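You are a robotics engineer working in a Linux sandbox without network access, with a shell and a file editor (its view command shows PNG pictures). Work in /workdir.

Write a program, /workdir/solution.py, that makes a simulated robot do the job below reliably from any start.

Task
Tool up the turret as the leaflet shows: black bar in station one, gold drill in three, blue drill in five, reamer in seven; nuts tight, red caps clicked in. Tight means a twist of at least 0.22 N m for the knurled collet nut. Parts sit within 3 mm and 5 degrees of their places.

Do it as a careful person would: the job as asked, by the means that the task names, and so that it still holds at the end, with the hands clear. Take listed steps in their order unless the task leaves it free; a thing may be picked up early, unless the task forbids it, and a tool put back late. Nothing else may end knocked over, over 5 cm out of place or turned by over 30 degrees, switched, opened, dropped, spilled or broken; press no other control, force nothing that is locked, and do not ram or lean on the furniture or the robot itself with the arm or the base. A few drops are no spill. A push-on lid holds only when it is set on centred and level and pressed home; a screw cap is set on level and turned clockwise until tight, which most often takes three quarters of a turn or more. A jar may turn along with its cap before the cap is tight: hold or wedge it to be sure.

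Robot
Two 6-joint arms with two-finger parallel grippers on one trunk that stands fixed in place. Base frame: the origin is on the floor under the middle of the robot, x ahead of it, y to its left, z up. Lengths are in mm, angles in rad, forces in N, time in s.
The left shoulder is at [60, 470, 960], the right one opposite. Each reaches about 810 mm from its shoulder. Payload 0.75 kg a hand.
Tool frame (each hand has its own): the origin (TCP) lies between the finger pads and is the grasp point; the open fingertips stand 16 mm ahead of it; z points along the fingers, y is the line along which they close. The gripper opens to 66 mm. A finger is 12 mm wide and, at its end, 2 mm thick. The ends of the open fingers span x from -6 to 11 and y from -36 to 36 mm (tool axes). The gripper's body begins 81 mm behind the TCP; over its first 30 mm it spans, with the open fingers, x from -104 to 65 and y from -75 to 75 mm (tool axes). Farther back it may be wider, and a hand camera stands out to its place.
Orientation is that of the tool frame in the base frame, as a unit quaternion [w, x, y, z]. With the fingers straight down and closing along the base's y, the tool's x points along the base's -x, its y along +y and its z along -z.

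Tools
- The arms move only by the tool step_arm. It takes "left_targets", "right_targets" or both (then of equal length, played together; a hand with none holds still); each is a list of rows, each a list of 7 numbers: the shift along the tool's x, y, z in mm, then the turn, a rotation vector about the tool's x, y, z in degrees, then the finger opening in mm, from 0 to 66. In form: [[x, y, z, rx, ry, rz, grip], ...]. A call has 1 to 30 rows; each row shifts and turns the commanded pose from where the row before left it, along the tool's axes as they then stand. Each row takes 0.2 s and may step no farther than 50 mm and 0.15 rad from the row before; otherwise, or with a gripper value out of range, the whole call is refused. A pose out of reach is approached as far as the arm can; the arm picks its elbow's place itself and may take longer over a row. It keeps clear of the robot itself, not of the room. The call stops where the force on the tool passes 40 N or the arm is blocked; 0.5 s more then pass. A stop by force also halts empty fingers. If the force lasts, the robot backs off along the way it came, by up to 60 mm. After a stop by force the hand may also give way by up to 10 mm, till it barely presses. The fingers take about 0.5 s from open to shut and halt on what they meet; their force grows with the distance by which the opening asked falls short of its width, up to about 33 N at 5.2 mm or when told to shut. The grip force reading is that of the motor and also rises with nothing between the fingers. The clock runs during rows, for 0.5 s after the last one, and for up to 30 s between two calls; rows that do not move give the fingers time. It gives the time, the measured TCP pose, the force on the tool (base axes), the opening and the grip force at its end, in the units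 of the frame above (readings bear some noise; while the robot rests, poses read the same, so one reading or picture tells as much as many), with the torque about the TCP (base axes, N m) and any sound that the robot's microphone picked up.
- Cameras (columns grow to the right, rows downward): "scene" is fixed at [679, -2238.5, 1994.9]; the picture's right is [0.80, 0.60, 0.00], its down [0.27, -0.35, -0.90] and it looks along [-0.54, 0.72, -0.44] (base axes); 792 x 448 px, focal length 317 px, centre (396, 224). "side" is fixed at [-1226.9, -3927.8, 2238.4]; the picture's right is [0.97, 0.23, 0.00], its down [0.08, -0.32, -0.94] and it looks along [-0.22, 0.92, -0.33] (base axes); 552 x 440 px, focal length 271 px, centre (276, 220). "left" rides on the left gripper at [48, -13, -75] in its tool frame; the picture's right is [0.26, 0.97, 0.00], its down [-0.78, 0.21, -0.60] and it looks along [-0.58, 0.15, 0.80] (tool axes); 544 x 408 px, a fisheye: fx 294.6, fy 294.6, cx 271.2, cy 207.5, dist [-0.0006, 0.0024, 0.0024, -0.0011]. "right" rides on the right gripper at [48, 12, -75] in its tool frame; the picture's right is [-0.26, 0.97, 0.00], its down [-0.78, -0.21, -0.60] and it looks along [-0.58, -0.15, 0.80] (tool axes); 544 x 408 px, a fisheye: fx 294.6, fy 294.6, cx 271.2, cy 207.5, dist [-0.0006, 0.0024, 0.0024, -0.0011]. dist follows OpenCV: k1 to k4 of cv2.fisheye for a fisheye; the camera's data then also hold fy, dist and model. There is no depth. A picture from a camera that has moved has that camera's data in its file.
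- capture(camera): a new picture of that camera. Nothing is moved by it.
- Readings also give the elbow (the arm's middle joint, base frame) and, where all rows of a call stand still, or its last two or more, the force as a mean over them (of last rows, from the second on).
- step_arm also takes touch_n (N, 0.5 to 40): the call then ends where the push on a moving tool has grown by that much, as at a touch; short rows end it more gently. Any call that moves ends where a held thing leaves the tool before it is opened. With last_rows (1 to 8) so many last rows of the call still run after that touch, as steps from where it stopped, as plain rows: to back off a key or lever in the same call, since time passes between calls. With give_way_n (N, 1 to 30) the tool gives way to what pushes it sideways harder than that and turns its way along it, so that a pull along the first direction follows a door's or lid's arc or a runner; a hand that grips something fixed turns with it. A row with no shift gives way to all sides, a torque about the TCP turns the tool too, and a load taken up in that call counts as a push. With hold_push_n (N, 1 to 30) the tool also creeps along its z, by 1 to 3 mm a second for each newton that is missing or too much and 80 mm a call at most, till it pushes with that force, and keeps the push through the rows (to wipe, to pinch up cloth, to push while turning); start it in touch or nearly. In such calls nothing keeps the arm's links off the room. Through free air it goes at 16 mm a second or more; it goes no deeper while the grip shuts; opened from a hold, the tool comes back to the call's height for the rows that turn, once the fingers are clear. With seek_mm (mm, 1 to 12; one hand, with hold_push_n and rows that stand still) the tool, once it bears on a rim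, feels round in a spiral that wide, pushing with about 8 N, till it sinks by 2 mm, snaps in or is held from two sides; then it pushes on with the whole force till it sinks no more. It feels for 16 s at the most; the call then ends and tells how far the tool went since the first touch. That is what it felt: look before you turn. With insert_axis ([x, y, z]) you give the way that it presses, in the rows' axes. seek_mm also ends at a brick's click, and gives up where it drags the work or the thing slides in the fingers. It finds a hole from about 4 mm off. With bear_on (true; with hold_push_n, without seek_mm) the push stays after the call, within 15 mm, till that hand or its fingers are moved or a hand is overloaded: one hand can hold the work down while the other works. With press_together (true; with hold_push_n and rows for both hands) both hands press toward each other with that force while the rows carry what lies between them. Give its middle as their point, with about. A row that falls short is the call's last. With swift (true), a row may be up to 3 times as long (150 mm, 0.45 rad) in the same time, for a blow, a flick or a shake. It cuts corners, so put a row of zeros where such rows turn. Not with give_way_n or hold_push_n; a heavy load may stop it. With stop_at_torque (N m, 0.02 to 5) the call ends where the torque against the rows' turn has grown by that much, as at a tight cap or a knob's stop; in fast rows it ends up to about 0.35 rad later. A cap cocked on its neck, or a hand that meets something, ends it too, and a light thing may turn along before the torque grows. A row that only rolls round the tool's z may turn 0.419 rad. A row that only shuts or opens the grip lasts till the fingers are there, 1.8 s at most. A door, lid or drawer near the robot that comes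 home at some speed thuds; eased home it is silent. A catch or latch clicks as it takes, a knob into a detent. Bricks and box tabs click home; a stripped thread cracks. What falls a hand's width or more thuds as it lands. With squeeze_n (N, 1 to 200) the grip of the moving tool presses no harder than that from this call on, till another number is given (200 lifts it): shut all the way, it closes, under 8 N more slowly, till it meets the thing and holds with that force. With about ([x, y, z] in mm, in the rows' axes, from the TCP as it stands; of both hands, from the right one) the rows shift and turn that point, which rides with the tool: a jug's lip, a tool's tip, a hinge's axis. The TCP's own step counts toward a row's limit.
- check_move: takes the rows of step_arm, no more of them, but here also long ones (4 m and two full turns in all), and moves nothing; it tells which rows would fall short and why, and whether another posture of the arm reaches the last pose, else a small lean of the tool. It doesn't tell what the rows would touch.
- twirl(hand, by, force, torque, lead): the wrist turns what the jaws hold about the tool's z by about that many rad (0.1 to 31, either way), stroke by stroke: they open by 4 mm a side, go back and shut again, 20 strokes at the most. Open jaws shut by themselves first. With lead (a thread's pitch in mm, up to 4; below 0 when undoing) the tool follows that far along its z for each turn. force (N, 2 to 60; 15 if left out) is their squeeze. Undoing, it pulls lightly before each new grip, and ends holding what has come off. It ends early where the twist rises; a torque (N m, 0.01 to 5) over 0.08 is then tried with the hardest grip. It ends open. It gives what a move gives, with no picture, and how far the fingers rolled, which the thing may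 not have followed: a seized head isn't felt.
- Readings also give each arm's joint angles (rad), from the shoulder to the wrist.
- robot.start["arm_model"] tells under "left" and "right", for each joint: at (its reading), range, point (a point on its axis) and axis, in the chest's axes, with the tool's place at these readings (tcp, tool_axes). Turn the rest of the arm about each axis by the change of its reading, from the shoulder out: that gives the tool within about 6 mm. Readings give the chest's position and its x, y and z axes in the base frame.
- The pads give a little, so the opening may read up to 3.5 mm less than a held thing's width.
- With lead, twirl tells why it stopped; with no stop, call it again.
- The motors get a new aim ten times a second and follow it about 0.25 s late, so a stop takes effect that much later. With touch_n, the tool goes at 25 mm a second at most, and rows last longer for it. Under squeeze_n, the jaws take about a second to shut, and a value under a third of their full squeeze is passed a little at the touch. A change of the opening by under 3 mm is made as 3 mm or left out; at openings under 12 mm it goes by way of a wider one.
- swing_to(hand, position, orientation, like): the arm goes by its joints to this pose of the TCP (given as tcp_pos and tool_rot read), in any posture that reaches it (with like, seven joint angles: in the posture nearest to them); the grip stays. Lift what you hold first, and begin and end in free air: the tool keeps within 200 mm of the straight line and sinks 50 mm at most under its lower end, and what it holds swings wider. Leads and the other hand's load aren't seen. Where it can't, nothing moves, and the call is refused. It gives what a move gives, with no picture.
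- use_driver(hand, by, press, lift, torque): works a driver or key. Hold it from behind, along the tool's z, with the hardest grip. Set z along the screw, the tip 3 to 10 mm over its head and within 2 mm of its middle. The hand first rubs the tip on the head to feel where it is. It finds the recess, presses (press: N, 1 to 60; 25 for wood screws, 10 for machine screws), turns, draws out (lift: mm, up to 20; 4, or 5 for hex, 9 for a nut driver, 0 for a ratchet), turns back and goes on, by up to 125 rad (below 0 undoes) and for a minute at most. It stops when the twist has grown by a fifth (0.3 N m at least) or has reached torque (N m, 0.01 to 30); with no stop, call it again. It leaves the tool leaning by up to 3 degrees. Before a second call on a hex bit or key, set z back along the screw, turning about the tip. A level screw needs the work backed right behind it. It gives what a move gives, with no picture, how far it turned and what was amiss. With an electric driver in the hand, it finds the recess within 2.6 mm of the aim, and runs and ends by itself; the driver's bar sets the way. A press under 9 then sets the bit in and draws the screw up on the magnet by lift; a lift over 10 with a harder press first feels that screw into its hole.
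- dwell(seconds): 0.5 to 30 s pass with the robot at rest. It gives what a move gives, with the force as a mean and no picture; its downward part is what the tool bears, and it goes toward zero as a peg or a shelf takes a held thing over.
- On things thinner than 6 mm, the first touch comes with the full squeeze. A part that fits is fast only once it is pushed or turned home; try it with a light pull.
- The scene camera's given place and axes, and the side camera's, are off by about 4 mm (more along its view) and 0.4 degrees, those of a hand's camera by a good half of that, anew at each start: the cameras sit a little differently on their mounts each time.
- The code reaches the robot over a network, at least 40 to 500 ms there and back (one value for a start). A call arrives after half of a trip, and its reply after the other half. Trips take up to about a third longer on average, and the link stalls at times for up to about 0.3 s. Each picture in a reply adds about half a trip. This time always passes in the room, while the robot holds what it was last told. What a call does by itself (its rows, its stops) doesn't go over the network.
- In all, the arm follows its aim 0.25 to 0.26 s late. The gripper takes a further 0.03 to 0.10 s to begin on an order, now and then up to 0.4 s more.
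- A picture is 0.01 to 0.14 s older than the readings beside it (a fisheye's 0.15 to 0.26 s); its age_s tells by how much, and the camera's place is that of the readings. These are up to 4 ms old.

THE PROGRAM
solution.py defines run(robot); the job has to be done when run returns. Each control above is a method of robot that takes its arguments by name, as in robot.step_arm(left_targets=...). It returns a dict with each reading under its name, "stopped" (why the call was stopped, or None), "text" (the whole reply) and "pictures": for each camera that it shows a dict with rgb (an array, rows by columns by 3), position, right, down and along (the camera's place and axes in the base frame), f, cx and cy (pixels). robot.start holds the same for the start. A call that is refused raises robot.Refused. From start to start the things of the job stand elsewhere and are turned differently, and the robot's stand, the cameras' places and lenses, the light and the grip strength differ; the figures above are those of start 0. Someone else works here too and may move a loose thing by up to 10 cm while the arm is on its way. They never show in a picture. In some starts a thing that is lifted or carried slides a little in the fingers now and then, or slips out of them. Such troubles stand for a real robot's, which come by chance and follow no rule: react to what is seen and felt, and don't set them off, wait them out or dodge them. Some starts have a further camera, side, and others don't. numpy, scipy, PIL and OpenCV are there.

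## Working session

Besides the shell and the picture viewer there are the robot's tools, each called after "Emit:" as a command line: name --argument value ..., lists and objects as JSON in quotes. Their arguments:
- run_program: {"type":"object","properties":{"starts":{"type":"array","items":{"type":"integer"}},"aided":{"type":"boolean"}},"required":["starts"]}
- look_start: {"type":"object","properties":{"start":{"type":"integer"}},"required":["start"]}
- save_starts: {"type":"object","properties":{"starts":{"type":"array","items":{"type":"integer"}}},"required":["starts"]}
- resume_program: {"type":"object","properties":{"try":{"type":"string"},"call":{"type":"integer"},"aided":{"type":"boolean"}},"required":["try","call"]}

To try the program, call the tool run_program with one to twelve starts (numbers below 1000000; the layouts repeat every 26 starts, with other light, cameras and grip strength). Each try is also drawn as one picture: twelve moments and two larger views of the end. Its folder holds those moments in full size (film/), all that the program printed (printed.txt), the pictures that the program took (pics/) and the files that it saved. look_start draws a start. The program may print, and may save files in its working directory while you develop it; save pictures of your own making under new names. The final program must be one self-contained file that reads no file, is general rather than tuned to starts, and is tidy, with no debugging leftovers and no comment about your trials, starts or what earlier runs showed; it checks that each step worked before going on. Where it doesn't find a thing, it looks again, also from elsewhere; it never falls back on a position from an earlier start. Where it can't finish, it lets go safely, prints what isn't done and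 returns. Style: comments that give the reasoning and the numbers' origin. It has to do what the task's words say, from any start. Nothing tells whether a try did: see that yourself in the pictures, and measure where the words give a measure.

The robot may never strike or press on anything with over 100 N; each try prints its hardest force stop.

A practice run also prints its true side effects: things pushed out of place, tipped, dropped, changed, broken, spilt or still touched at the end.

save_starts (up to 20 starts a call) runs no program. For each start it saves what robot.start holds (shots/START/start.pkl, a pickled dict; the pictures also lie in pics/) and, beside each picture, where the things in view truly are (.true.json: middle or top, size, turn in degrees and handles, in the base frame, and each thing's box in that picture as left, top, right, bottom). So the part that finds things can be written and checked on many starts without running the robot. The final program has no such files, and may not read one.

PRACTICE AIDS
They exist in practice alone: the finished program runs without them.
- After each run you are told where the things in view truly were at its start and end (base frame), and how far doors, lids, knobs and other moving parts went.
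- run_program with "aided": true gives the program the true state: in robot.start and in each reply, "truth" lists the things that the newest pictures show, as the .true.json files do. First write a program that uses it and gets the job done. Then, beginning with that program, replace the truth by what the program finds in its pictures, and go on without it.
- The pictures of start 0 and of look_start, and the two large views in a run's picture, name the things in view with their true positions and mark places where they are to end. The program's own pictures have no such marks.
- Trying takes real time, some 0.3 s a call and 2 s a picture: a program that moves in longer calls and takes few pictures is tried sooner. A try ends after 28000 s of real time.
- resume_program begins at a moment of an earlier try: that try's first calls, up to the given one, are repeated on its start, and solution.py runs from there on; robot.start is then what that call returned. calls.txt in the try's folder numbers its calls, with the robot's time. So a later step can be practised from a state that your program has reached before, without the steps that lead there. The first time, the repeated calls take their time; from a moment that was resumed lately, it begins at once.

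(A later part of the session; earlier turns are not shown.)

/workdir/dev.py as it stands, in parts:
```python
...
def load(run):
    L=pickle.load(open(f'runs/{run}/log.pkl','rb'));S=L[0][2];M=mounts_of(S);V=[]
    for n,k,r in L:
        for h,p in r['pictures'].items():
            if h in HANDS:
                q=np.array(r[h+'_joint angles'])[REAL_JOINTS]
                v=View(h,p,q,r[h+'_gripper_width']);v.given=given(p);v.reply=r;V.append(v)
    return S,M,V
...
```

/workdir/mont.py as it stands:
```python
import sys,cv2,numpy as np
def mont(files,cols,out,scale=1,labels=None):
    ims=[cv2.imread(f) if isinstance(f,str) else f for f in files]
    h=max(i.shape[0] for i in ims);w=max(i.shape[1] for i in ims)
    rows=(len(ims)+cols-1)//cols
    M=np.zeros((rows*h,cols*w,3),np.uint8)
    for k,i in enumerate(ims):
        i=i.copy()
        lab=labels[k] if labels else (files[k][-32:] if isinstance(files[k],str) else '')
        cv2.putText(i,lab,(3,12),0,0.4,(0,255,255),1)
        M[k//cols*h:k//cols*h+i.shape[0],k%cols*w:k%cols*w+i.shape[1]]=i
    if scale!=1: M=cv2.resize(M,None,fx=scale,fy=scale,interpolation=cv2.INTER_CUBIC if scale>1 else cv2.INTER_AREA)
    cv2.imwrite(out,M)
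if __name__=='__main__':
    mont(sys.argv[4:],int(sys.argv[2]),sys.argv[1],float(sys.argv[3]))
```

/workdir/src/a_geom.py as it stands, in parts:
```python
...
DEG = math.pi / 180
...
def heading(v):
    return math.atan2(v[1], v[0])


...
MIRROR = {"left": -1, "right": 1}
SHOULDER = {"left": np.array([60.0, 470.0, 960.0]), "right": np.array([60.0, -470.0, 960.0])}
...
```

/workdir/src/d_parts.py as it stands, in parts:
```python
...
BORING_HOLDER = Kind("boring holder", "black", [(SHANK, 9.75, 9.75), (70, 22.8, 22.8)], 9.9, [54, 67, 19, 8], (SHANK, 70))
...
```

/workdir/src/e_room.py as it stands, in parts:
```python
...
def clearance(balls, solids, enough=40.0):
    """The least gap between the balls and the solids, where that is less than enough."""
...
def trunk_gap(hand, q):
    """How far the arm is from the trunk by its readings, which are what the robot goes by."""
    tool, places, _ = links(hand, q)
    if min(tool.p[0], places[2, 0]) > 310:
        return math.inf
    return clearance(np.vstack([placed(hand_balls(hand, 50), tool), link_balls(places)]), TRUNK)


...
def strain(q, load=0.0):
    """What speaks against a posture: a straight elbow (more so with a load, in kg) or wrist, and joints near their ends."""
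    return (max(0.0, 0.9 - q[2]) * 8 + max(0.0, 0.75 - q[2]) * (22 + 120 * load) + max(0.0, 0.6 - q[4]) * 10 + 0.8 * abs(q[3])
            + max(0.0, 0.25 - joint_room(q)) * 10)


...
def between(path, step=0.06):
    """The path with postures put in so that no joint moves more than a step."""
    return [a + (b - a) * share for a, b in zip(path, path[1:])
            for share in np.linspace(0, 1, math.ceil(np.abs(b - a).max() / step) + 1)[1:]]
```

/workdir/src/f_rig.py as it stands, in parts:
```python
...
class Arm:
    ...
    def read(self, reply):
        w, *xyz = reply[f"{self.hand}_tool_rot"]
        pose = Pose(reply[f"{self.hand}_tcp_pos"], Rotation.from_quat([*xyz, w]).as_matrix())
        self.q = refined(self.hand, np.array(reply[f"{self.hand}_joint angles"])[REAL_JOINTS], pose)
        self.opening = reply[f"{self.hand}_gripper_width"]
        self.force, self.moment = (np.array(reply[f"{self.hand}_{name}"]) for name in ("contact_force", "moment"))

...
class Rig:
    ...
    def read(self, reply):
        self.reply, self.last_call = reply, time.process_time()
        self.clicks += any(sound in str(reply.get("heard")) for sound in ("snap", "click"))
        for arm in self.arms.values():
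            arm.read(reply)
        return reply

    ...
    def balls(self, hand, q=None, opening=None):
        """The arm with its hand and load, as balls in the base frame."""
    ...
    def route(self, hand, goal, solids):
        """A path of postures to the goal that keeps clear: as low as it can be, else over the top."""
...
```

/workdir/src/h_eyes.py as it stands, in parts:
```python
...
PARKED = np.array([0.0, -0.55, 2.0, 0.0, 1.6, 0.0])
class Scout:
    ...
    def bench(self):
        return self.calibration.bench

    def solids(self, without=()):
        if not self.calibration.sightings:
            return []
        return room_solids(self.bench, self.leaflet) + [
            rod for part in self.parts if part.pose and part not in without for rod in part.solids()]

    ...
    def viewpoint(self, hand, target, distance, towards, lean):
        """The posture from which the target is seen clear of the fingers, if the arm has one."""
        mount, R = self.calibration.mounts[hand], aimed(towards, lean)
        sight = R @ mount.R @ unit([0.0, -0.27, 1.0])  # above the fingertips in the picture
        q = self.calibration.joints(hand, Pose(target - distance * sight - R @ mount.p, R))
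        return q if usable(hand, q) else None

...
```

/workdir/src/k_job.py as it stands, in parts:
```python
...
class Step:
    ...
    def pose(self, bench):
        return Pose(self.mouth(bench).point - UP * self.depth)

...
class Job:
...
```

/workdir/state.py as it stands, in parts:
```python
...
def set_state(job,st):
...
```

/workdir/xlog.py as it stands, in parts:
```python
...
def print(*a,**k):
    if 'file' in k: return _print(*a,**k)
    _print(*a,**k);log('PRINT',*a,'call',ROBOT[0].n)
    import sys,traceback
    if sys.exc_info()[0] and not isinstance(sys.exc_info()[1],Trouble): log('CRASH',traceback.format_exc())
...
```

```bash
cd /workdir; sed -n 30,70p runs/066_start244/log.txt | cut -c1-220; cat src/g_find.py | sed -n 170,366p
```

```text
TAKE red cap right lean 50 h26 spin 290 open 46 cost 0.7 [  69.7 -448.5    0.2] lift 22.0 call 146 t 264.7
  confirm v [41, 42] [1, 1] a0.73 c1.00 flip-0.51 d [-0.2 -0.2  0.3] T[ 54.4 177.6  -0.3] t0/0 y4
  look v43 a0.54 n90 dfoot [-0.1  0.3 -0.4] dax 0.3 corr [ 0.  -0.3 -0. ] T[-0.6  0.5  0. ] t0/0 y91
 PUT [58.7 58.7 47.5] spin 55 cost 4.9 lift 37.0 w 28.5 call 159
  look v44 a0.56 n89 dfoot [-0.3 -0.4 -0. ] dax 0.4 corr [-0.3 -0.3 -0.9] T[ 0.3 -0.1 -1.1] t1/1 y60
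   feel_down True 0.2,2.5,24.3(0) 1.6,2.0,22.7(-3) 0.1,1.0,16.3(-2) 0.2,0.9,12.4(-1) 0.5,1.1,8.2(0) -0.2,0.6,4.2(1) -0.5,0.9,3.5(-2) -0.7,0.8,1.6(-2) 0.2,0.2,-0.4(-0) 0.7,-0.5,-4.4(1) F [-0.9 -0.9  3.4] lead [0. 0. 0.] c
      !! 177 None snap
   lower None 0.7,-0.5,10.1(0) 1.3,-0.3,3.5(-3) 1.8,0.3,3.2(-3) 2.1,0.7,3.1(-6) 2.6,1.0,2.8(-9) 2.7,1.1,1.8(-11) F [ -8.8 -10.6  13.5] lead [ -1.1  -1.  -10.7] call 177
   click_in None 2.7,1.1,1.8(-11) F [ -8.8 -10.6  13.5] lead [ -1.1  -1.  -10.7] call 177
 AT the red cap of station 6 v [45] a0.63 c1.00 n106 [-0.4 -0.4 48.9] home True T[ 0.7  0.7 -0.7] t0/0 y60 t 319.0
STATE 3 call 182 t 319.0
DO the red cap of station 8 8 f 0
TAKE red cap right lean 10 h26 spin 280 open 46 cost 2.6 [ 123.8 -270.9    0.1] lift 22.0 call 182 t 319.0
PRINT At the red cap of station 8: a red cap has been moved. call 187
REVIEW red2 0.81/376 red4 0.80/575 red6 0.80/598
PRINT Looking round: the left arm has no clear way. call 230
REVIEW red2 0.79/604 red4 0.78/599 red6 0.78/591
PRINT Looking round: the left arm has no clear way. call 273
REVIEW red2 0.80/467 red4 0.79/582 red6 0.79/579
PRINT Looking round: the left arm has no clear way. call 316
REVIEW red2 0.81/387 red4 0.81/596 red6 0.81/592
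PRINT Looking round: the left arm has no clear way. call 359
REVIEW red2 0.80/608 red4 0.78/600 red6 0.78/591
CLOSE [-17.2 517.   23.3] [146, 147, 148]
STOCK missing [] odd [('boring holder', array([-17., 517.,  23.]), 90)] call 404
STATE 4 call 404 t 765.8
DO the red cap of station 8 8 f 1
TAKE red cap right lean 30 h26 spin 200 open 46 cost 1.5 [ 196.2 -246.9    0.2] lift 22.0 call 404 t 765.8
  confirm v [149, 150] [1, 0] a0.70 c1.00 flip-0.48 d [ 0.7 -0.1  0.1] T[ 0.1  0.1 -0.1] t0/0 y2
  look v151(free) a0.60 n85 dfoot [0.4 0.5 0.2] dax 0.4 corr [ 0. -0.  0.] T[-0.5 -0.1 -0.5] t1/0 y2
 PUT [-58.7  58.7  47.5] spin 60 cost 0.2 lift 37.0 w 28.5 call 418
  look v152 a0.52 n85 dfoot [ 0.1  0.1 -0.2] dax 0.2 corr [ 0.  -0.3 -0.3] T[ 0.1 -0.2 -0.5] t1/1 y38
   feel_down True 0.6,2.7,24.7(0) 1.5,1.2,20.0(-0) 0.9,-0.1,15.2(-0) 1.5,0.6,10.9(-1) 0.6,-0.6,6.3(1) 0.9,-1.1,5.3(-1) 0.6,-1.5,0.7(1) 0.6,-1.2,-1.5(-0) 0.6,-0.9,-4.0(0) F [-2.1 -5.9  3.3] lead [0. 0. 0.] call 430
   lower None 0.6,-0.9,10.5(0) 1.5,0.2,2.5(-2) 1.6,0.3,2.4(-3) 1.7,0.7,2.2(-6) F [-4.6 -6.4  8.8] lead [-0.2 -0.5 -5.7] call 433
      !! 434 None snap
   click_in None 1.7,0.7,2.2(-6) 1.8,0.3,0.8(-8) F [ 1.   0.3 13.5] lead [-1.2 -1.5 -8.3] call 434
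 AT the red cap of station 8 v [153] a0.67 c1.00 n114 [-0.3 -0.4 49.1] home True T[-0.2  0.6 -0.9] t0/1 y38 t 815.2
STATE 5 call 439 t 815.2
DO the collet holder of station 7 7 f 0
TAKE collet holder left lean 20 h65 spin 210 open 48 cost 0.1 [ 43.9 389.5   0.3] lift 22.0 call 439 t 815.2
  confirm v [154, 155] [1, 1] a0.73 c1.00 flip-0.54 d [ 0.1 -0.  -0.5] T[ 0.1 -0.4  0.4] t0/0 y-95
                edges = part_edges(kind, fitted @ middle.inv(), view, solids, 2.0)
                offset, weight, gain, seen = find_edges(view, view.camera, edges, reach)
                found.append((offset, weight, seen))
                rows.append(np.hstack([gain, cross(edges.points - fitted.p, gain)]))
            (offset, weight, seen), rows = (np.concatenate(column) for column in zip(*found)), np.vstack(rows)
            step, self.information, _ = robust_step(rows, offset, weight, 0.4 * reach, prior, fitted.step_to(expected))
            fitted = fitted.nudged(step)
        self.pose, self.middle = fitted @ middle.inv(), fitted.p
        self.count = int(seen.sum())
        # A few points in view agree with anything, so they count as so many misses more.
        self.agrees = agreement(offset - rows @ step, weight, seen) * self.count / (self.count + 12)
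        self.solids = solids

    @cached_property
    def coloured(self):
        """From 0 to 1: whether the part's place has the part's colour."""
        core, found = self.pose(self.kind.core), []
        for view in self.views:
            shown = core[view.shows(core) & ~hidden(self.solids + view.blockers, view.camera.p, core, -0.5)]
            found.append(has_colour(self.kind.colour, colour_ratios(view, view.project(shown)) - view.backdrop.wood))
        found = np.concatenate(found)
        return min(1.0, found.sum() / (len(found) + 2) / {"steel": 0.45, "black": 0.6}.get(self.kind.colour, 0.75))

    @property
    def merit(self):
        return self.agrees * self.coloured


STANDING = np.diag(spread([2.5, 2.5, 0.3], 0.1) ** 2)


def credit(fit):
    """The merit of a loose part's fit. Leaning and standing on its head are rare, so they take better evidence."""
    upward = fit.pose.R[2, 2]
    return fit.merit - 0.1 * (math.cos(55 * DEG) < abs(upward) < math.cos(0.5 * DEG)) - 0.03 * (upward < -0.9)


def fit_at_rest(kind, pose, views, bench, solids):
    """Fits a loose part as resting in the hole, or on the level surface, that it is close to."""
    def fit(start, doubt):
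        return Fit(kind, start, doubt, views, solids, (7, 4, 3, 2))

    def over_ground(point):
        return UP * (point[2] - bench.p[2] - level_under(point[None], bench)[0])

    axis, middle = pose.R[:, 2], pose(UP * kind.length / 2)
    foot, tilt = middle - UP * kind.length / 2, math.acos(min(abs(axis[2]), 1.0))
    if tilt < 7 * DEG and not kind.stands:
        # It can only be in a hole, and that keeps it upright.
        return fit(Pose(foot), np.diag(spread([0.8, 0.8, 0.5], 0.5) ** 2))
    seat = min((bench(station(number)) - UP * SHANK for number in (1, 3, 5, 7)), key=lambda seat: norm(seat - pose.p))
    if tilt < 7 * DEG and kind.sections[0][1] == SHANK and norm(seat - pose.p) < 5:
        return fit(Pose(seat), np.diag(spread(0.4, 0.1) ** 2))
    low, doubt = kind.lowest(pose), np.diag(spread([2, 2, 1], 3) ** 2)
    if norm(over_ground(low)) < 6 and not over_hole(bench, low):
        rise = np.r_[UP, cross(low - middle, UP)]  # of the lowest point, for each shift and turn
        pose, doubt = pose.shifted(-over_ground(low)), np.linalg.inv(np.linalg.inv(doubt) + np.outer(rise, rise) / 0.3 ** 2)
    fits = [fit(pose, doubt)]
    if kind.stands and tilt < 35 * DEG and norm(over_ground(foot)) < 6:
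        fits.append(fit(kind.resting(UP * np.sign(axis[2]), foot - over_ground(foot)), STANDING))
    return max(fits, key=credit)


@lru_cache(maxsize=None)
def any_direction(kind):
    """Directions for a part's axis: 18 degrees apart all over the sphere, 9 near the level, and closest as it lies."""
    def spiral(top, count):
        return [math.sqrt(1 - h * h) * flat(2.39996 * k) + h * UP for k, h in enumerate(np.linspace(-top, top, count))]

    return ([axis for axis in spiral(1.0, 130) if abs(axis[2]) > 0.4] + spiral(0.4, 200)
            + [kind.lying_axis(a) for a in np.linspace(0, 2 * math.pi, round(kind.length / 2), endpoint=False)])


@lru_cache(maxsize=None)
def rough_edges(kind, slant):
    """A part's edges as they show from afar, so many degrees from its z axis towards its x axis."""
    return kind.edges(Pose(np.zeros(3)), UP * kind.length / 2 + 250 * about_y(slant * DEG)[:, 2], 5.0)


def best_place(kind, axis, places, views, solids):
    """Of these places to rest on with this axis, how well the best suits the pictures' edges, and the pose there."""
    pose, shifts = kind.resting(axis, places.mean(0)), places - places.mean(0)
    middle, merit, count = pose(UP * kind.length / 2), 0, 0
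    for view in views:
        sight = (view.camera.p - middle) @ pose.R
        edges = rough_edges(kind, 2 * round(angle_between(UP, sight) / DEG / 2))
        count += len(edges)
        edges = edges.moved(pose @ Pose(np.zeros(3), about_z(heading(sight))))
        pixels, normal, _ = edge_frames(view, view.camera, edges[~hidden(solids, view.camera.p, edges.points + UP)])
        # Over so small a range the whole outline just slides across the picture.
        slide = view.project(middle + shifts) - view.project(middle)
        field = sample(edge_field(view), pixels + slide[:, None], cv2.INTER_NEAREST)
        merit = merit + field[..., 0] @ (normal[:, 0] ** 2 - normal[:, 1] ** 2) + field[..., 1] @ (2 * normal.prod(1))
    return merit.max() / count, pose.shifted(shifts[merit.argmax()])


def search_part(kind, spot, directions, views, solids, bench):
    """Tries the part near the spot with its axis in these directions; returns the best fits."""
    steps = np.arange(-21, 22, 3.0)
    cells = np.r_[spot[:2], bench.p[2]] + ground_grid(steps, steps).reshape(-1, 3)
    levels = level_under(cells, bench)
    # Upright it may stand in a hole; otherwise it rests on the table or on a fixture.
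    tops = [cells[levels == level] + UP * level for level in np.unique(levels)]
    sunk = [top - UP * depth for top in tops for depth in np.arange(0, top[0, 2] - bench.p[2] + 2, 3.5)]
    rated = [max((best_place(kind, axis, places, views, solids) for places in (sunk if axis[2] == 1 else tops)),
                 key=lambda pair: pair[0]) for axis in directions]
    doubt = np.diag(spread(4, 10) ** 2)
    return [Fit(kind, pose, doubt, views, solids, (4, 3, 2, 2)) for _, pose in sorted(rated, key=lambda pair: -pair[0])[:10]]


def is_credible(fit, bench, solids):
    """Whether a part can be there, and shows more of itself than a scrap that any stray edge would match."""
    in_hole = over_hole(bench, fit.kind.lowest(fit.pose))
    others = [solid for solid in solids if isinstance(solid, Rod) or not in_hole]
    return (fit.pose.R[2, 2] > 0.99 or fit.count > 150) and clearance(placed(fit.kind.balls, fit.pose), others, 0.0) > -4


# The merit of a part in its true pose is 0.5 to 0.85; that of anything else seldom passes 0.45.
FAIR, SURE, PLAIN = 0.42, 0.53, 0.65


class Search:
    """Looks for the parts that are missing from a scout's list, where no solid is as yet, and adds them to it."""

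    def __init__(self, scout, views):
        self.scout, self.views = scout, views
        self.wanted, self.bench, self.solids = scout.missing(), scout.bench, scout.solids()
        self.clutter = Clutter(views, self.bench, self.solids)
        self.doubtful = []

    def tries(self, spot, kinds, views, upright=False):
        self.scout.rig.keep_in_touch()
        near = views_of(spot, views, self.solids)
        return [fit for kind in dict.fromkeys(kinds) if near
                for fit in search_part(kind, spot, [UP] if upright else any_direction(kind), near, self.solids, self.bench)]

    def best(self, tries, views, least):
        """The best credible fit that comes of these tries, either way round, if its merit is enough."""
        fits = [fit_at_rest(fit.kind, pose, views_of(fit.middle, views, self.solids) or fit.views, self.bench, self.solids)
                for fit in tries if fit.merit > least - 0.06 for pose in (fit.pose, fit.kind.end_for_end(fit.pose))]
        return max((fit for fit in fits if fit.merit > least and is_credible(fit, self.bench, self.solids)), key=credit, default=None)

    def take(self, fit):
        self.scout.parts.append(Part(fit.kind, fit.pose))
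        self.wanted, self.solids = self.scout.missing(), self.scout.solids()
        self.clutter.strike_off(fit.kind.rods(fit.pose))

    def standing(self):
        """Most parts stand upright, which is quick to try."""
        for spot in self.clutter.spots(50):
            best = self.best(self.tries(spot, self.wanted, self.views, upright=True), self.views, SURE)
            if best and best.merit < PLAIN:
                # A squat part on its side passes fairly well for one that stands.
                other = self.best(self.tries(spot, [best.kind], self.views), self.views, SURE)
                best = max(best, other or best, key=credit)
            if best and best.pose.R[2, 2] > 0.99:
                self.take(best)
            else:
                self.doubtful.append(spot)

    def hunches(self, effort):
        """Fits of what is left over, in any pose, from so many tries: plain ones at once, then the best of the rest."""
        spare = []
        for spot in itertools.chain(self.doubtful, self.clutter.spots(effort)):
            if effort > 0 and self.wanted and self.clutter.is_open(spot):
                effort -= len(set(self.wanted))
                best = self.best(self.tries(spot, self.wanted, self.views), self.views, FAIR)
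                if best and credit(best) > PLAIN:
                    yield best
                elif best:
                    spare.append(best)
        yield from sorted(spare, key=credit, reverse=True)

    def fallen(self, effort):
        """Has a close look at each hunch: edges that happened to line up no longer do so from elsewhere."""
        visited = []
        for hunch in self.hunches(effort):
            spot = hunch.middle
            if (hunch.kind in self.wanted and len(visited) < 8 and self.clutter.is_open(spot)
                    and all(norm(spot - place) > 15 for place in visited)):
                visited.append(spot)
                views = views_of(spot, self.scout.close_ups(spot) + self.views, self.solids, 3)
                best = self.best(self.tries(spot, self.wanted, views) + [hunch], views, SURE - 0.05)
                if best:
                    self.take(best)


def find_tools(wanted, slots, views, solids):
    """The fits of those tools that stand in one of the slots."""
    doubt, fits, found = np.diag(spread([1, 1, 0.5], 2) ** 2), [], []
    for pose in slots:
        near = views_of(pose(60 * UP), views, solids)
        fits += [Fit(kind, pose, doubt, near, solids, (3, 2)) for kind in wanted if near]
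    for fit in sorted(fits, key=lambda fit: -fit.merit):
        if fit.merit > 0.35 and all(fit.kind is not other.kind and norm(fit.pose.p - other.pose.p) > 20 for other in found):
            found.append(fit)
    return found
```

```bash
cd /workdir; cat state.py; cat dev.py; cat t103.py | head -30; ls runs/066_start244 | head -40; head -12 runs/066_start244/log.txt | cut -c1-250
```

```text
def P2(p): return None if p is None else (p.p,p.R)
def P1(p): return None if p is None else Pose(*p)
def get_state(job):
    sc=job.scout;c=sc.calibration
    return dict(x=c.x,guess=c.guess,doubt=c.doubt,bench=P2(c.bench),sight=[(h,q,P2(s),i) for h,q,s,i in c.sightings],ms=[(h,P2(m),i) for h,m,i in c.mount_sightings],
      parts=[(p.kind.name,P2(p.pose),P2(p.grasp),job.steps.index(p.step) if p.step else None) for p in sc.parts],leaflet=P2(sc.leaflet),wood=sc.wood,done=[s.done for s in job.steps],
      setbacks=[(p,h.hand,h.lean,h.height) for p,h in sc.rig.setbacks],
      arms={h:(a.way,a.grip,sc.parts.index(a.load) if a.load else None) for h,a in sc.rig.arms.items()})
def set_state(job,st):
    sc=job.scout;c=sc.calibration
    c.x,c.guess,c.doubt=st['x'],st['guess'],st['doubt'];c.sightings=[(h,q,P1(s),i) for h,q,s,i in st['sight']];c.mount_sightings=[(h,P1(m),i) for h,m,i in st['ms']]
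    c.bench=P1(st['bench']);c.update();sc.parts=[]
    K={k.name:k for k in KIT}
    for n,p,g,k in st['parts']:
        part=Part(K[n],P1(p));part.grasp=P1(g);sc.parts.append(part)
        if k is not None: job.steps[k].accept(part)
    for s,d in zip(job.steps,st['done']): s.done=s.clicked=d
    sc.calibrated=True;sc.leaflet=P1(st['leaflet']);sc.wood=st['wood'];sc.rig.setbacks=[(p,Hold(*h)) for p,*h in st.get('setbacks',[])]
    for h,(w,g,l) in st['arms'].items():
        a=sc.rig.arms[h];a.way,a.grip,a.load=w,g,None if l is None else sc.parts[l]
import glob,pickle,sys,time,json
for f in sorted(glob.glob('/workdir/src/*.py')): exec(compile(open(f).read(),f,'exec'))
from mont import mont
np.set_printoptions(precision=2,suppress=True,linewidth=200)
def given(p): return Pose(p['position'],Rotation.from_matrix(np.array([p['right'],p['down'],p['along']]).T).as_matrix())
def mounts_of(S): return {h:forward(h,np.array(S['arm_model'][h]['at'])[REAL_JOINTS]).inv()@given(S['pictures'][h]) for h in HANDS}
def load(run):
    L=pickle.load(open(f'runs/{run}/log.pkl','rb'));S=L[0][2];M=mounts_of(S);V=[]
    for n,k,r in L:
        for h,p in r['pictures'].items():
            if h in HANDS:
                q=np.array(r[h+'_joint angles'])[REAL_JOINTS]
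                v=View(h,p,q,r[h+'_gripper_width']);v.given=given(p);v.reply=r;V.append(v)
    return S,M,V
def draw(v,E=None,cam=None,s=1.8,gamma=1,mask=False,col=(0,255,0)):
    im=cv2.resize((255*(v.rgb[...,::-1]/255)**gamma).astype(np.uint8),None,fx=s,fy=s,interpolation=cv2.INTER_CUBIC)
    if mask:
        m=cv2.resize(v.free*255,im.shape[1::-1]);im[cv2.Canny(m,50,100)>0]=(0,0,255)
    if E is not None: dots(im,v,E.points,cam,s,col)
    return im
def dots(im,v,X,cam=None,s=1.8,col=(0,255,0)):
    for u in (v.project(X,cam)+.5)*s-.5:
        if np.abs(u).max()<5000: cv2.circle(im,(int(round(u[0]*8)),int(round(u[1]*8))),6,col,-1,cv2.LINE_AA,3)
def views(run):
    out=[]
    for d in pickle.load(open(f'runs/{run}/views.pkl','rb')):
        d['pic']=dict(d['pic'],rgb=cv2.imdecode(d['pic']['jpg'],1)) if 'jpg' in d['pic'] else d['pic'];v=View(d['hand'],d['pic'],d['q'],d['opening']);v.mount=Pose(*d['mount']);v.place(Pose(*d['camera']),v.mount);v.mask_fingers(v.mount);v.anchored=d['anchored'];v.d=d
        v.blockers=[Balls('o',np.c_[d['other'],d['otherr']])] if d.get('other') is not None else []
        out.append(v)
    return out
def crop(v,c,half=45,size=300,gamma=.8):
    """virtual pinhole looking at c, upright"""
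    z=unit(c-v.camera.p);x=unit(cross(z,UP)) if abs(z[2])<.999 else np.array([0,1.,0]);y=cross(z,x)
    g=(np.arange(size)+.5)/size*2*half-half
    P=c+g[None,:,None]*x+g[:,None,None]*y
    im=sample(v.rgb,v.project(P),cv2.INTER_CUBIC)
    d=norm(c-v.camera.p)
    def pr(X):
        Y=X-v.camera.p;k=d/(Y@z);return (np.stack([Y@x*k,Y@y*k],-1)+half)/(2*half)*size-.5
    return (255*(im[...,::-1]/255)**gamma).astype(np.uint8).copy(),pr
def pts(im,U,col=(0,255,0),r=5):
    for u in U:
        if np.abs(u).max()<5000: cv2.circle(im,(int(round(u[0]*8)),int(round(u[1]*8))),r,col,-1,cv2.LINE_AA,3)
KN={'boring holder':BORING_HOLDER,'collet holder':COLLET_HOLDER,'reducing sleeve':SLEEVE,'spring collet':COLLET,'knurled collet nut':NUT,'blanking cap':CAP,'twist drill':GOLD_DRILL,'boring bar':BLACK_BAR,'reamer':REAMER,'short spot drill':BLUE_DRILL}
def truth_of(V):
    T={(t['name'],tuple(t['centre'])):t for v in V for t in v.d['truth'] or []}
    d=[t for t in T.values() if t['name']=='twist drill'][0]['centre']
    O=np.array([round((d[0]-60)/5)*5,round((d[1]+192.5)/10)*10,740.])
    return [dict(t,c=np.array(t['centre'])-O,kind=KN.get(t['name']),foot=t['foot_top_z'][0]-740) for t in T.values()]
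from dev import *
import os
rows=[]
for d in sorted(glob.glob('runs/066*')):
    if not os.path.exists(d+'/servo.pkl'): continue
    S=pickle.load(open(d+'/servo.pkl','rb'))
    for i,s in enumerate(S):
        if i and s.get('load') and not S[i-1].get('load') and s['q0'][2]<0.95 and 'holder' in s['load']:
            seq=[];h=s['hand']
            for t in S[i:i+9]:
                if t['n']>2 or t['k']: break
                J=jacobian(h,t['q']);tau=J[:3].T@t['F']/1000+J[3:].T@t['M']
                seq.append('%.0f(%.1f)'%((t['q'][1]-s['q0'][1])*1e3,tau[1]))
            q=s['q0'];reach=(about_y(q[1]) @ UPPER_ARM)[0] + FOREARM * math.sin(q[1] + q[2])
            tip=norm((forward(h,q).p-SHOULDER[h])[:2])
            rows.append((reach,'%s %s %s %s reach %.0f tip %.0f strain %.1f'%(d[5:].replace('start',''),h[0],s['load'][:3],q[[1,2,4]].round(2),reach,tip,strain(q,(COLLET_HOLDER if 'col' in s['load'] else BORING_HOLDER).mass)),' '.join(seq)))
for r in sorted(rows): print(*r[1:])
print(COLLET_HOLDER.mass,BORING_HOLDER.mass)
calls.txt
film
film.png
log.txt
pics
printed.txt
servo.pkl
solution.py
state_0.pkl
state_1.pkl
state_10.pkl
state_11.pkl
state_12.pkl
state_13.pkl
state_14.pkl
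state_15.pkl
state_16.pkl
state_17.pkl
state_18.pkl
state_2.pkl
state_3.pkl
state_4.pkl
state_5.pkl
state_6.pkl
state_7.pkl
state_8.pkl
state_9.pkl
views.pkl
REVIEW 
CLOSE [-16.9 517.6  22.8] [28, 29, 30]
STOCK missing [] odd [('boring holder', array([-17., 518.,  23.]), 90)] call 68
STATE 0 call 68 t 145.2
DO the red cap of station 2 2 f 0
TAKE red cap left lean 30 h26 spin 30 open 46 cost 0.3 [-147.  -116.2    0.6] lift 22.0 call 68 t 145.2
  confirm v [31, 32] [1, 1] a0.72 c1.00 flip-0.54 d [ 0.1 -0.5  0. ] T[-0.1  0.6 -0.4] t0/0 y77
  look v33 a0.59 n83 dfoot [ 0.1 -1.1  1.1] dax 0.2 corr [0.3 0.5 0.5] T[-0.   0.6 -0.1] t1/1 y78
 PUT [-58.7 -58.7  47.5] spin 315 cost 0.1 lift 37.0 w 28.5 call 85
  look v34 a0.57 n83 dfoot [ 0.1  0.  -0.2] dax 0.1 corr [-0.3  0.5 -1.1] T[-1.2  0.8 -1.4] t0/0 y119
   feel_down True 1.0,0.9,22.6(0) 0.1,-0.2,17.4(0) 1.1,-1.9,15.5(-3) 0.9,-1.8,11.1(-4) 0.4,-1.1,7.8(-0) -0.2,-0.4,3.8(1) -0.3,-0.3,1.5(-0) 0.4,-1.0,0.7(-2) 0.4,-1.6,-0.3(-3) 0.4,-1.5,-2.9(-3) 0.6,-1.3,-4.7(-1) F [ 1.9 -1.8  4. ] lead [0. 0. 0.] call 
      !! 102 None snap
```

```bash
cd /workdir; cat src/i_plan.py; head -40 src/a_geom.py
```

```text
# ---------------------------------------------------------------------------- choosing a grasp
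BACK_OFF = 42.0  # from this far back along the fingers the hand has the part in view and is clear
LEG_COST = 7.0  # what setting a part down on the way and taking it anew counts against a plan


class Hold:
    """A way to hold a part: the hand, its lean against the part's axis and the height gripped.

    pad is the point of the tool that is put on the axis, 6 mm short of the fingertips as a rule.
    cost is what speaks against the hold wherever it is used.
    """

    def __init__(self, hand, lean, height, depth=10.0, cost=0.0):
        self.hand, self.lean, self.height, self.cost = hand, lean, height, cost
        self.pad = np.array([3.5, 0.0, depth])
        self.key = (hand, round(lean, 3), round(height, 1), round(depth, 1))

    @staticmethod
    def of(hand, grasp):
        """The hold that a part has with this pose in the tool."""
        axis = grasp.R[:, 2]
        height = (np.array([3.5, 0.0, 10.0]) - grasp.p) @ axis
        hold = Hold(hand, math.atan2(-axis[0], -axis[2]), height)
        hold.pad = grasp(UP * height)
        return hold

    def suits(self, kind):
        """Whether the pads lie on the part, and the rest of the hand is clear of it."""
        origin = Pose(np.zeros(3))
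        # Beyond the part's end, only pads that point down its side get hold of it.
        if self.height > kind.length - 1.5 and abs(self.lean) > (55 if self.height > kind.length else 95) * DEG:
            return False
        own = placed(hand_balls(self.hand, grip_width(kind, self.height) + 2), self.tool(origin, 0.0))
        return clearance(own, kind.rods(origin)) > -1.5

    def tool(self, pose, spin):
        """The tool's pose on a part, coming at it from the side that spin gives."""
        R = aimed(spin, self.lean)
        return pose @ Pose(UP * self.height - R @ self.pad, R)


class Mouth:
    """A narrow place on a part's way down: where its foot is then, and the part, if any, that forms it."""

    def __init__(self, point, part=None, guides=True):
        self.point, self.part = point, part
        self.guides = guides  # whether it leads the part on to its seat


def lift_to_clear(kind, pose, solids):
    """How far the part has to go up to be well clear of all round it; the arm sags by up to 10 mm."""
    balls = placed(kind.balls, pose)
    return 12.0 + next((up for up in range(10, 130, 5) if clearance(balls + [0, 0, up, 0], solids, 9.0) >= 9.0), 130)


class Site:
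    """A place where a part rests or is to rest, and the mouth, if any, that it has to pass to get there."""

    def __init__(self, kind, pose, solids, mouth=None, limit=math.inf, cost=0.0):
        # A turned part looks the same from all sides. With its x axis in the upright plane, the
        # spins 0 and pi are those at which the fingers close level.
        self.pose = Pose(pose.p, along(pose.R[:, 2]))
        self.kind, self.solids, self.mouth = kind, solids, mouth
        self.cost = cost  # what speaks against the place itself
        self.limit = limit  # the most that a hold and the way to come at the site with it may cost
        self.holds = holds_of(kind)  # those that the part may be taken with, best first
        self.options = {}

    @cached_property
    def lift(self):
        return lift_to_clear(self.kind, self.pose, self.solids)

    def nearby(self, reach):
        return [solid for solid in self.solids if norm(solid.centre - self.pose.p) < solid.reach + reach]


def backed_off(tool, distance=BACK_OFF, steep=False):
    """The tool drawn back along the fingers or, if steep, straight up."""
    return tool.shifted(distance * (UP if steep else -tool.R[:, 2]))


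def grip_width(kind, height):
    """The widest that the part is under pads at that height."""
    return 2 * max(kind.radius_at(z) for z in np.clip(height + np.array([-3, 0, 3]), 0, kind.length))


def jaw_rooms(kind, height):
    """Openings for coming at a part: with 8 mm to spare on each side, or less where it is crowded."""
    return [min(OPEN, grip_width(kind, height) + spare) for spare in (16, 8, 5)]


def ill_repute(rig, hold, site):
    """What speaks against a hold where one much like it has gone wrong."""
    return 5.0 * sum(norm(place - site.pose.p) < 8 and other.hand == hold.hand and abs(other.height - hold.height) < 3
                     and abs(other.lean - hold.lean) < 15 * DEG for place, other in rig.setbacks)


class Approach:
    """How a hand comes at a site: from which side, and with the jaws how far open.

    With something close behind the hand, it comes and goes steeply, not along the fingers.
    """

    def __init__(self, cost, spin, opening, steep):
        self.cost, self.spin, self.opening, self.steep = cost, spin, opening, steep


def postures_for(rig, hand, poses):
    """The postures for poses that follow each other, or None if the arm cannot take them all."""
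    postures = []
    for pose in poses:
        q = rig.calibration.joints(hand, pose)
        if not usable(hand, q) or (postures and np.abs(q - postures[0]).max() > 0.9):
            return None
        postures.append(q)
    return postures


def best_approach(rig, hold, site):
    """The best way to come at a site with this hold, or None."""
    if hold.key in site.options:
        return site.options[hold.key]
    rig.keep_in_touch()
    hand, reachable = hold.hand, []
    outward = unit(site.pose.p - SHOULDER[hand])
    for spin in np.arange(0, 360, 5 if site.mouth or abs(site.pose.R[2, 2]) < 0.8 else 10) * DEG:
        tool = hold.tool(site.pose, spin)
        if tool.R[2, 2] > 0.05 or abs(tool.R[2, 1]) > 0.55 or tool.R[:, 2] @ outward < -0.55:
            continue
        for steep in (False, True):
            postures = postures_for(rig, hand, [tool, tool.shifted(UP * site.lift), backed_off(tool, steep=steep)])
            if not postures:
                break
            effort = site.cost + max(strain(q, site.kind.mass) for q in postures) + 4 * abs(tool.R[2, 1]) + 3 * steep
            effort += 90 * rig.arms[hand].weak * site.kind.mass * max(0.0, 1.3 - postures[0][2])
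            reachable.append((effort, spin, steep, tool, postures[0]))
    best, limit, solids = None, site.limit - hold.cost, site.nearby(330)
    for effort, spin, steep, tool, q in sorted(reachable, key=lambda option: option[0]):
        for rank, opening in enumerate(jaw_rooms(site.kind, hold.height)):
            cost, own = effort + 4 * rank + ill_repute(rig, hold, site), hand_balls(hand, opening)
            if cost >= limit or clearance(placed(own, tool), solids, 1.0) < 0.5:
                continue
            # The fingertips end just over what the part stands on; the room to the sides is what counts.
            rising = [placed(own, tool.shifted(UP * up)) for up in (6, site.lift / 2, site.lift)]
            leaving = [placed(own, backed_off(tool, distance, steep)) for distance in (BACK_OFF / 2, BACK_OFF)]
            gap = clearance(np.vstack(rising + leaving + [link_balls(links(hand, q)[1])]), solids, 7.0)
            cost += 2.5 * (7.0 - gap)
            if gap > 1.0 and cost < limit and not (steep and clearance(np.vstack(leaving), site.kind.rods(site.pose)) < 1):
                best, limit = Approach(cost, spin, opening, steep), cost
    site.options[hold.key] = best
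    return best


class Leg:
    """One carry: a hold that suits both the site it starts from and the one it ends at."""

    def __init__(self, cost, hold, source, target, taking):
        self.cost, self.hold, self.source, self.target, self.taking = cost, hold, source, target, taking


@lru_cache(maxsize=None)
def holds_of(kind):
    """All holds, best first.

    At a lean of about 30 degrees the camera sees both the part's foot and the hole under it. The
    grip by the very tips is for thin things that lie flat.
    """
    holds = [Hold(hand, lean * DEG, height, depth, abs(lean - 30) * 3 * DEG + 4 * (lean < 10) + 2 * rank + 5 * (depth > 10))
             for lean in range(-150, 151, 10) for rank, height in enumerate(kind.grips) for hand in HANDS
             for depth in ((10.0, 13.2) if kind in TOOLS and not rank else (10.0,))]
    return sorted((hold for hold in holds if hold.suits(kind)), key=lambda hold: hold.cost)


def makeshift(rig, site):
    """The site with holds anywhere along the part and from any side: enough to get it out into the open."""
    kind = site.kind
    holds = [Hold(hand, lean * DEG, height, depth, 8 + abs(height - kind.balance) / 8 + max(abs(abs(lean) - 90) - 40, 0) / 10)
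             for height in np.linspace(3, kind.length - 3, min(12, round(kind.length / 5))) if kind.radius_at(height) > 5
             for lean in range(-170, 181, 10) for depth in (10.0, 13.2) for hand in HANDS]
    holds = [hold for hold in holds if best_approach(rig, hold, site) and hold.suits(kind)]
    holds.sort(key=lambda hold: hold.cost + site.options[hold.key].cost)
    site.holds = sorted(holds[:60], key=lambda hold: hold.cost)
    return site


def best_leg(rig, source, target, limit=math.inf):
    """The best single carry between two sites that costs less than the limit, or None."""
    best = None
    for hold in target.holds if target.mouth else source.holds:
        if hold.cost >= limit:
            break
        # The site that has been asked about more often has the answer at hand.
        first, second = sorted((source, target), key=lambda site: -len(site.options))
        one = best_approach(rig, hold, first)
        two = one and hold.cost + one.cost < limit and best_approach(rig, hold, second)
        if two and hold.cost + one.cost + two.cost < limit:
            limit = hold.cost + one.cost + two.cost
            best = Leg(limit, hold, source, target, source.options[hold.key])
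    return best


def free_places(bench, solids, room, lying):
    """Level places with that much room round them, well apart, those nearest to both arms first."""
    points = bench(ground_grid(np.arange(-180, 200, 10.0), np.arange(-540, 541, 10.0))).reshape(-1, 3)
    level = level_under(points, bench)
    points[:, 2] += level
    ring = np.array([flat(a) for a in np.arange(8) * math.pi / 4])
    good = (level_under(points[:, None] + 24 * ring, bench) == level[:, None]).all(1) & (level < (1 if lying else 50))
    for _, _, holes, radius in RACKS.values():
        for hole in holes:
            good &= np.linalg.norm((points - bench([*hole, 0]))[:, :2], axis=1) > radius + 22
    for solid in solids:
        for height in (12.0, 45.0):
            under = isinstance(solid, Prism) and solid.name in ("table", *RACKS)
            good &= (solid.distance(points + UP * height) > room) | (under and solid.high <= level)
    points, places = points[good], []
    while len(points):
        farthest = np.max([np.linalg.norm(points - shoulder, axis=1) for shoulder in SHOULDER.values()], 0)
        places.append(points[farthest.argmin()])
        points = points[np.linalg.norm(points - places[-1], axis=1) > 75]
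    return places


def standing_rests(kind, bench, solids, slots):
    """Sites where the part can be stood on the way; a slender one needs a slot (mouth and depth) for that."""
    if not kind.stands:
        sites = [Site(kind, Pose(mouth.point - UP * depth), solids, mouth) for mouth, depth in slots]
        return [site for site in sites if clearance(np.array([[*(site.mouth.point + 12 * UP), 1]]), solids) > 1]
    return [Site(kind, Pose(place), solids) for place in free_places(bench, solids, kind.radius + 20, False)[:10]]


def lying_rests(kind, bench, solids):
    """Sites where the part can be laid on the way; it may roll a little there, so they had best be far from the edges."""
    return [Site(kind, kind.resting(kind.lying_axis(a * DEG), place), solids, cost=max(110 - edge_room(bench, place), 0) / 8)
            for place in free_places(bench, solids, kind.length / 2 + 22, True)[:12] for a in range(0, 360, 30)]


def taking_cost(rig, site):
    """What speaks against the best way to take a part from the site."""
    least = math.inf
    for hold in site.holds:
        approach = hold.cost < least and best_approach(rig, hold, site)
        least = min(least, hold.cost + approach.cost) if approach else least
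    return least


def first_leg(rig, source, target, slots, limit=math.inf):
    """The cost of the best way from source to target, and its first carry; or None.

    Where no one hold suits both sites, the part is set down on the way: upright to change hands,
    lying to be turned round or over.
    """
    kind, bench = source.kind, rig.calibration.bench
    leg = best_leg(rig, source, target, limit)
    best = leg and (leg.cost, leg)

    def bound():
        return best[0] if best else limit

    if bound() < LEG_COST + 2 or taking_cost(rig, source) > bound():
        return best
    standing = standing_rests(kind, bench, source.solids, slots)
    onward = {site: best_leg(rig, site, target, bound() - LEG_COST) for site in standing}
    for site in standing:
        leg = onward[site] and best_leg(rig, source, site, bound() - LEG_COST - onward[site].cost)
        if leg:
            best = leg.cost + LEG_COST + onward[site].cost, leg
    if bound() < 25 or angle_between(source.pose.R[:, 2], UP) < 30 * DEG:
        return best
    standing = sorted((site for site in standing if onward[site]), key=lambda site: onward[site].cost)[:3]
    for site in lying_rests(kind, bench, source.solids):
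        leg = best_leg(rig, source, site, bound() - LEG_COST - 2)
        for end, rest in [(target, 0.0)] + [(via, LEG_COST + onward[via].cost) for via in standing] if leg else []:
            second = best_leg(rig, site, end, bound() - LEG_COST - leg.cost - rest)
            if second:
                best = leg.cost + LEG_COST + second.cost + rest, leg
    return best


DIP = 18.0  # how deep a tool goes into the bore of a part that it drags


def best_drag(rig, leg, source, limit):
    """The best place that a straight drag can bring the part to; None if taking it there costs more than the limit.

    The leg brings the tool from its slot into the part; afterwards the tool will be back there.
    """
    kind, pose, hand, best = source.kind, source.pose, leg.hold.hand, None
    later = source.solids + leg.source.kind.rods(leg.source.pose)
    tool = leg.hold.tool(leg.target.pose, leg.target.options[leg.hold.key].spin)
    balls = np.vstack([placed(hand_balls(hand, 12), tool), placed(kind.balls, pose.shifted(8 * UP))])
    room = clearance(balls, source.solids, 7.0) - 1
    for towards in np.arange(24) * 15 * DEG:
        for way in range(10, 161, 10):
            shift = way * flat(towards)
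            if (way / 100 > limit or clearance(balls + [*shift, 0], source.solids, room) < room
                    or not usable(hand, rig.calibration.joints(hand, tool.shifted(shift)))):
                break
            cost = math.inf if way % 30 else way / 100 + taking_cost(rig, Site(kind, pose.shifted(shift), later))
            if cost < limit:
                limit, best = cost, pose.p + shift
    return best


def shoving_hand(rig, site, way, distance):
    """How shut fingers can push the part that far: what speaks against it, the hand and its first pose; or None."""
    kind, best = site.kind, None
    rods, solids = kind.rods(site.pose), site.nearby(distance + 330)
    # Low down the push does not tip it; the fingertips keep 4 mm over the table.
    tip = site.pose(UP * kind.balance) * [1, 1, 0] + UP * (kind.lowest(site.pose)[2] + 4)
    for hand, towards, lean in itertools.product(HANDS, np.arange(24) * 15 * DEG, np.arange(0, 41, 10) * DEG):
        R, own = aimed(heading(way) + towards, lean), hand_balls(hand, 0)
        poses = (Pose(tip - back * way - R @ (TIP_BACK + TIP_FRONT) / 2, R) for back in range(10, 90, 2))
        first = next((tool for tool in poses if clearance(placed(own, tool), rods) > 6), None)
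        postures = first and postures_for(rig, hand, [first, first.shifted(UP * BACK_OFF), first.shifted(way * distance)])
        if postures:
            swept = [first.shifted(UP * up) for up in (20, BACK_OFF)] + [first.shifted(way * d) for d in range(0, distance + 11, 10)]
            gap = clearance(np.vstack([placed(own, tool.shifted(3 * UP)) for tool in swept]), solids, 6.0)
            # The fingers' broad side is less apt to slip past.
            cost = max(map(strain, postures)) + 2 * (6.0 - gap) + 4 * abs(math.cos(towards))
            if gap > 0.5 and (best is None or cost < best[0]):
                best = cost, hand, first
    return best


def best_shove(rig, site):
    """The best push over the table to where the part can be taken: the hand, its first pose and its shift; or None."""
    kind, pose, best, limit = site.kind, site.pose, None, math.inf
    body = placed(kind.balls, pose.shifted(4 * UP))
    # It may rub along a wall.
    room = clearance(body, site.solids, 0.0) - 2.5
    for towards in np.arange(24) * 15 * DEG:
        way = rig.calibration.bench.R @ flat(towards)
        # Pushed along its axis it slides and stops; pushed across, it rolls on.
        rolling = 15 * abs(cross(way, pose.R[:, 2])[2])
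        for distance in range(10, 301, 10):
            end = pose.shifted(way * distance)
            if (rolling + distance / 25 > limit or clearance(body + [*(way * distance), 0], site.solids, room) < room
                    or edge_room(rig.calibration.bench, end.p) < 70):
                break
            cost = math.inf if distance % 30 else rolling + distance / 25 + taking_cost(rig, Site(kind, end, site.solids))
            shoving = cost < limit and shoving_hand(rig, site, way, distance)
            if shoving and cost + shoving[0] < limit:
                limit, best = cost + shoving[0], (*shoving[1:], way * (distance + 10))
    return best
import itertools
import math
import time
from functools import cached_property, lru_cache

import cv2
import numpy as np
from scipy.spatial.transform import Rotation

# Lengths are in mm and angles in rad, in the robot's base frame, unless a name says otherwise.
HANDS = ("left", "right")
OTHER = {"left": "right", "right": "left"}
UP = np.array([0.0, 0.0, 1.0])
DEG = math.pi / 180


# ---------------------------------------------------------------------------------- geometry
def norm(v):
    return math.sqrt(float(np.dot(v, v)))


def unit(v):
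    return np.asarray(v, float) / (norm(v) + 1e-12)


def cross(a, b):
    a, b = np.asarray(a), np.asarray(b)
    return np.stack([a[..., 1] * b[..., 2] - a[..., 2] * b[..., 1],
                     a[..., 2] * b[..., 0] - a[..., 0] * b[..., 2],
                     a[..., 0] * b[..., 1] - a[..., 1] * b[..., 0]], -1)


def wrap(a):
    return (a + math.pi) % (2 * math.pi) - math.pi


def angle_between(a, b):
    return math.atan2(norm(cross(a, b)), float(np.dot(a, b)))
```

```bash
cd /workdir; cp -r src bak/src_c17a; cat > t110.py <<'E'
from dev import *
exec(open('state.py').read())
class R:
    start=pickle.load(open(sorted(glob.glob('shots/*/start.pkl'))[0],'rb'))
    Refused=Exception
    def dwell(s,**k): return s.start
job=Job(R());st=pickle.load(open('runs/066_start244/state_3.pkl','rb'));set_state(job,st)
sc=job.scout;rig=job.rig
sc.parts=[p for p in sc.parts if not(p.kind is BORING_HOLDER and p.pose.R[2,2]<.5)]
S=pickle.load(open('runs/066_start244/servo.pkl','rb'))
for s in S:
    if 224<=s['call']<=232: print(s['call'],s['hand'],s['q0'],s['goal'])
rig.arms['right'].q=PARKED.copy()
t=sc.bench([-17,517,23.])
qs=[PARKED]
for swing in(-.8,0,.8):
  for d in (190,240,300):
    got=None
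    for lean in range(8,70,8):
        q=sc.viewpoint('left',t,d,heading(t-SHOULDER['left'])+MIRROR['left']*swing,lean*DEG)
        if q is not None and strain(q)<3 and clearance(rig.balls('left',q),sc.solids())>25: got=q;break
    if got is not None: print(swing,d,lean,q,trunk_gap('left',q));qs.append(q);break
for a in qs:
  for b in qs:
    if a is b: continue
    rig.arms['left'].q=a
    try: r=len(rig.route('left',b,sc.solids()))
    except Trouble as e: r=e
    print(a[:2],b[:2],r,min(trunk_gap('left',q) for q in between([a,b])))
E
python3 t110.py
```

```text
224 right [ 0.71  0.44  1.32  0.01  1.24 -0.25] [ 0.54  0.8   0.76  0.05  1.3  -0.28]
226 right [ 0.53  0.83  0.72  0.05  1.33 -0.28] [ 0.   -0.55  2.    0.    1.6   0.  ]
227 left [-0.02 -0.58  2.03  0.02  1.58 -0.01] [-0.05  0.29  1.91 -0.14  0.85  0.99]
229 left [-0.04  0.3   1.9  -0.14  0.86  0.98] [-0.15  0.22  2.01  0.    0.76 -0.01]
231 left [-0.15  0.23  1.99  0.    0.76 -0.01] [ 0.   -0.55  2.    0.    1.6   0.  ]
232 left [-0.   -0.57  2.01  0.    1.59  0.  ] [ 0.23 -0.59  2.48 -0.07  1.11  0.51]
-0.8 190 8 [-0.04  0.28  1.91 -0.14  0.85  0.99] inf
0 190 8 [-0.15  0.22  2.01  0.    0.76 -0.01] inf
0.8 240 32 [-0.67  0.12  2.24  0.79  0.79 -1.9 ] 40.0
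[ 0.   -0.55] [-0.04  0.28] 1 40.0
[ 0.   -0.55] [-0.15  0.22] 1 40.0
[ 0.   -0.55] [-0.67  0.12] 3 40.0
[-0.04  0.28] [ 0.   -0.55] 1 40.0
[-0.04  0.28] [-0.15  0.22] 1 inf
[-0.04  0.28] [-0.67  0.12] 3 40.0
[-0.15  0.22] [ 0.   -0.55] 1 40.0
[-0.15  0.22] [-0.04  0.28] 1 inf
[-0.15  0.22] [-0.67  0.12] 3 40.0
[-0.67  0.12] [ 0.   -0.55] 3 40.0
[-0.67  0.12] [-0.04  0.28] 3 40.0
[-0.67  0.12] [-0.15  0.22] 3 40.0
```

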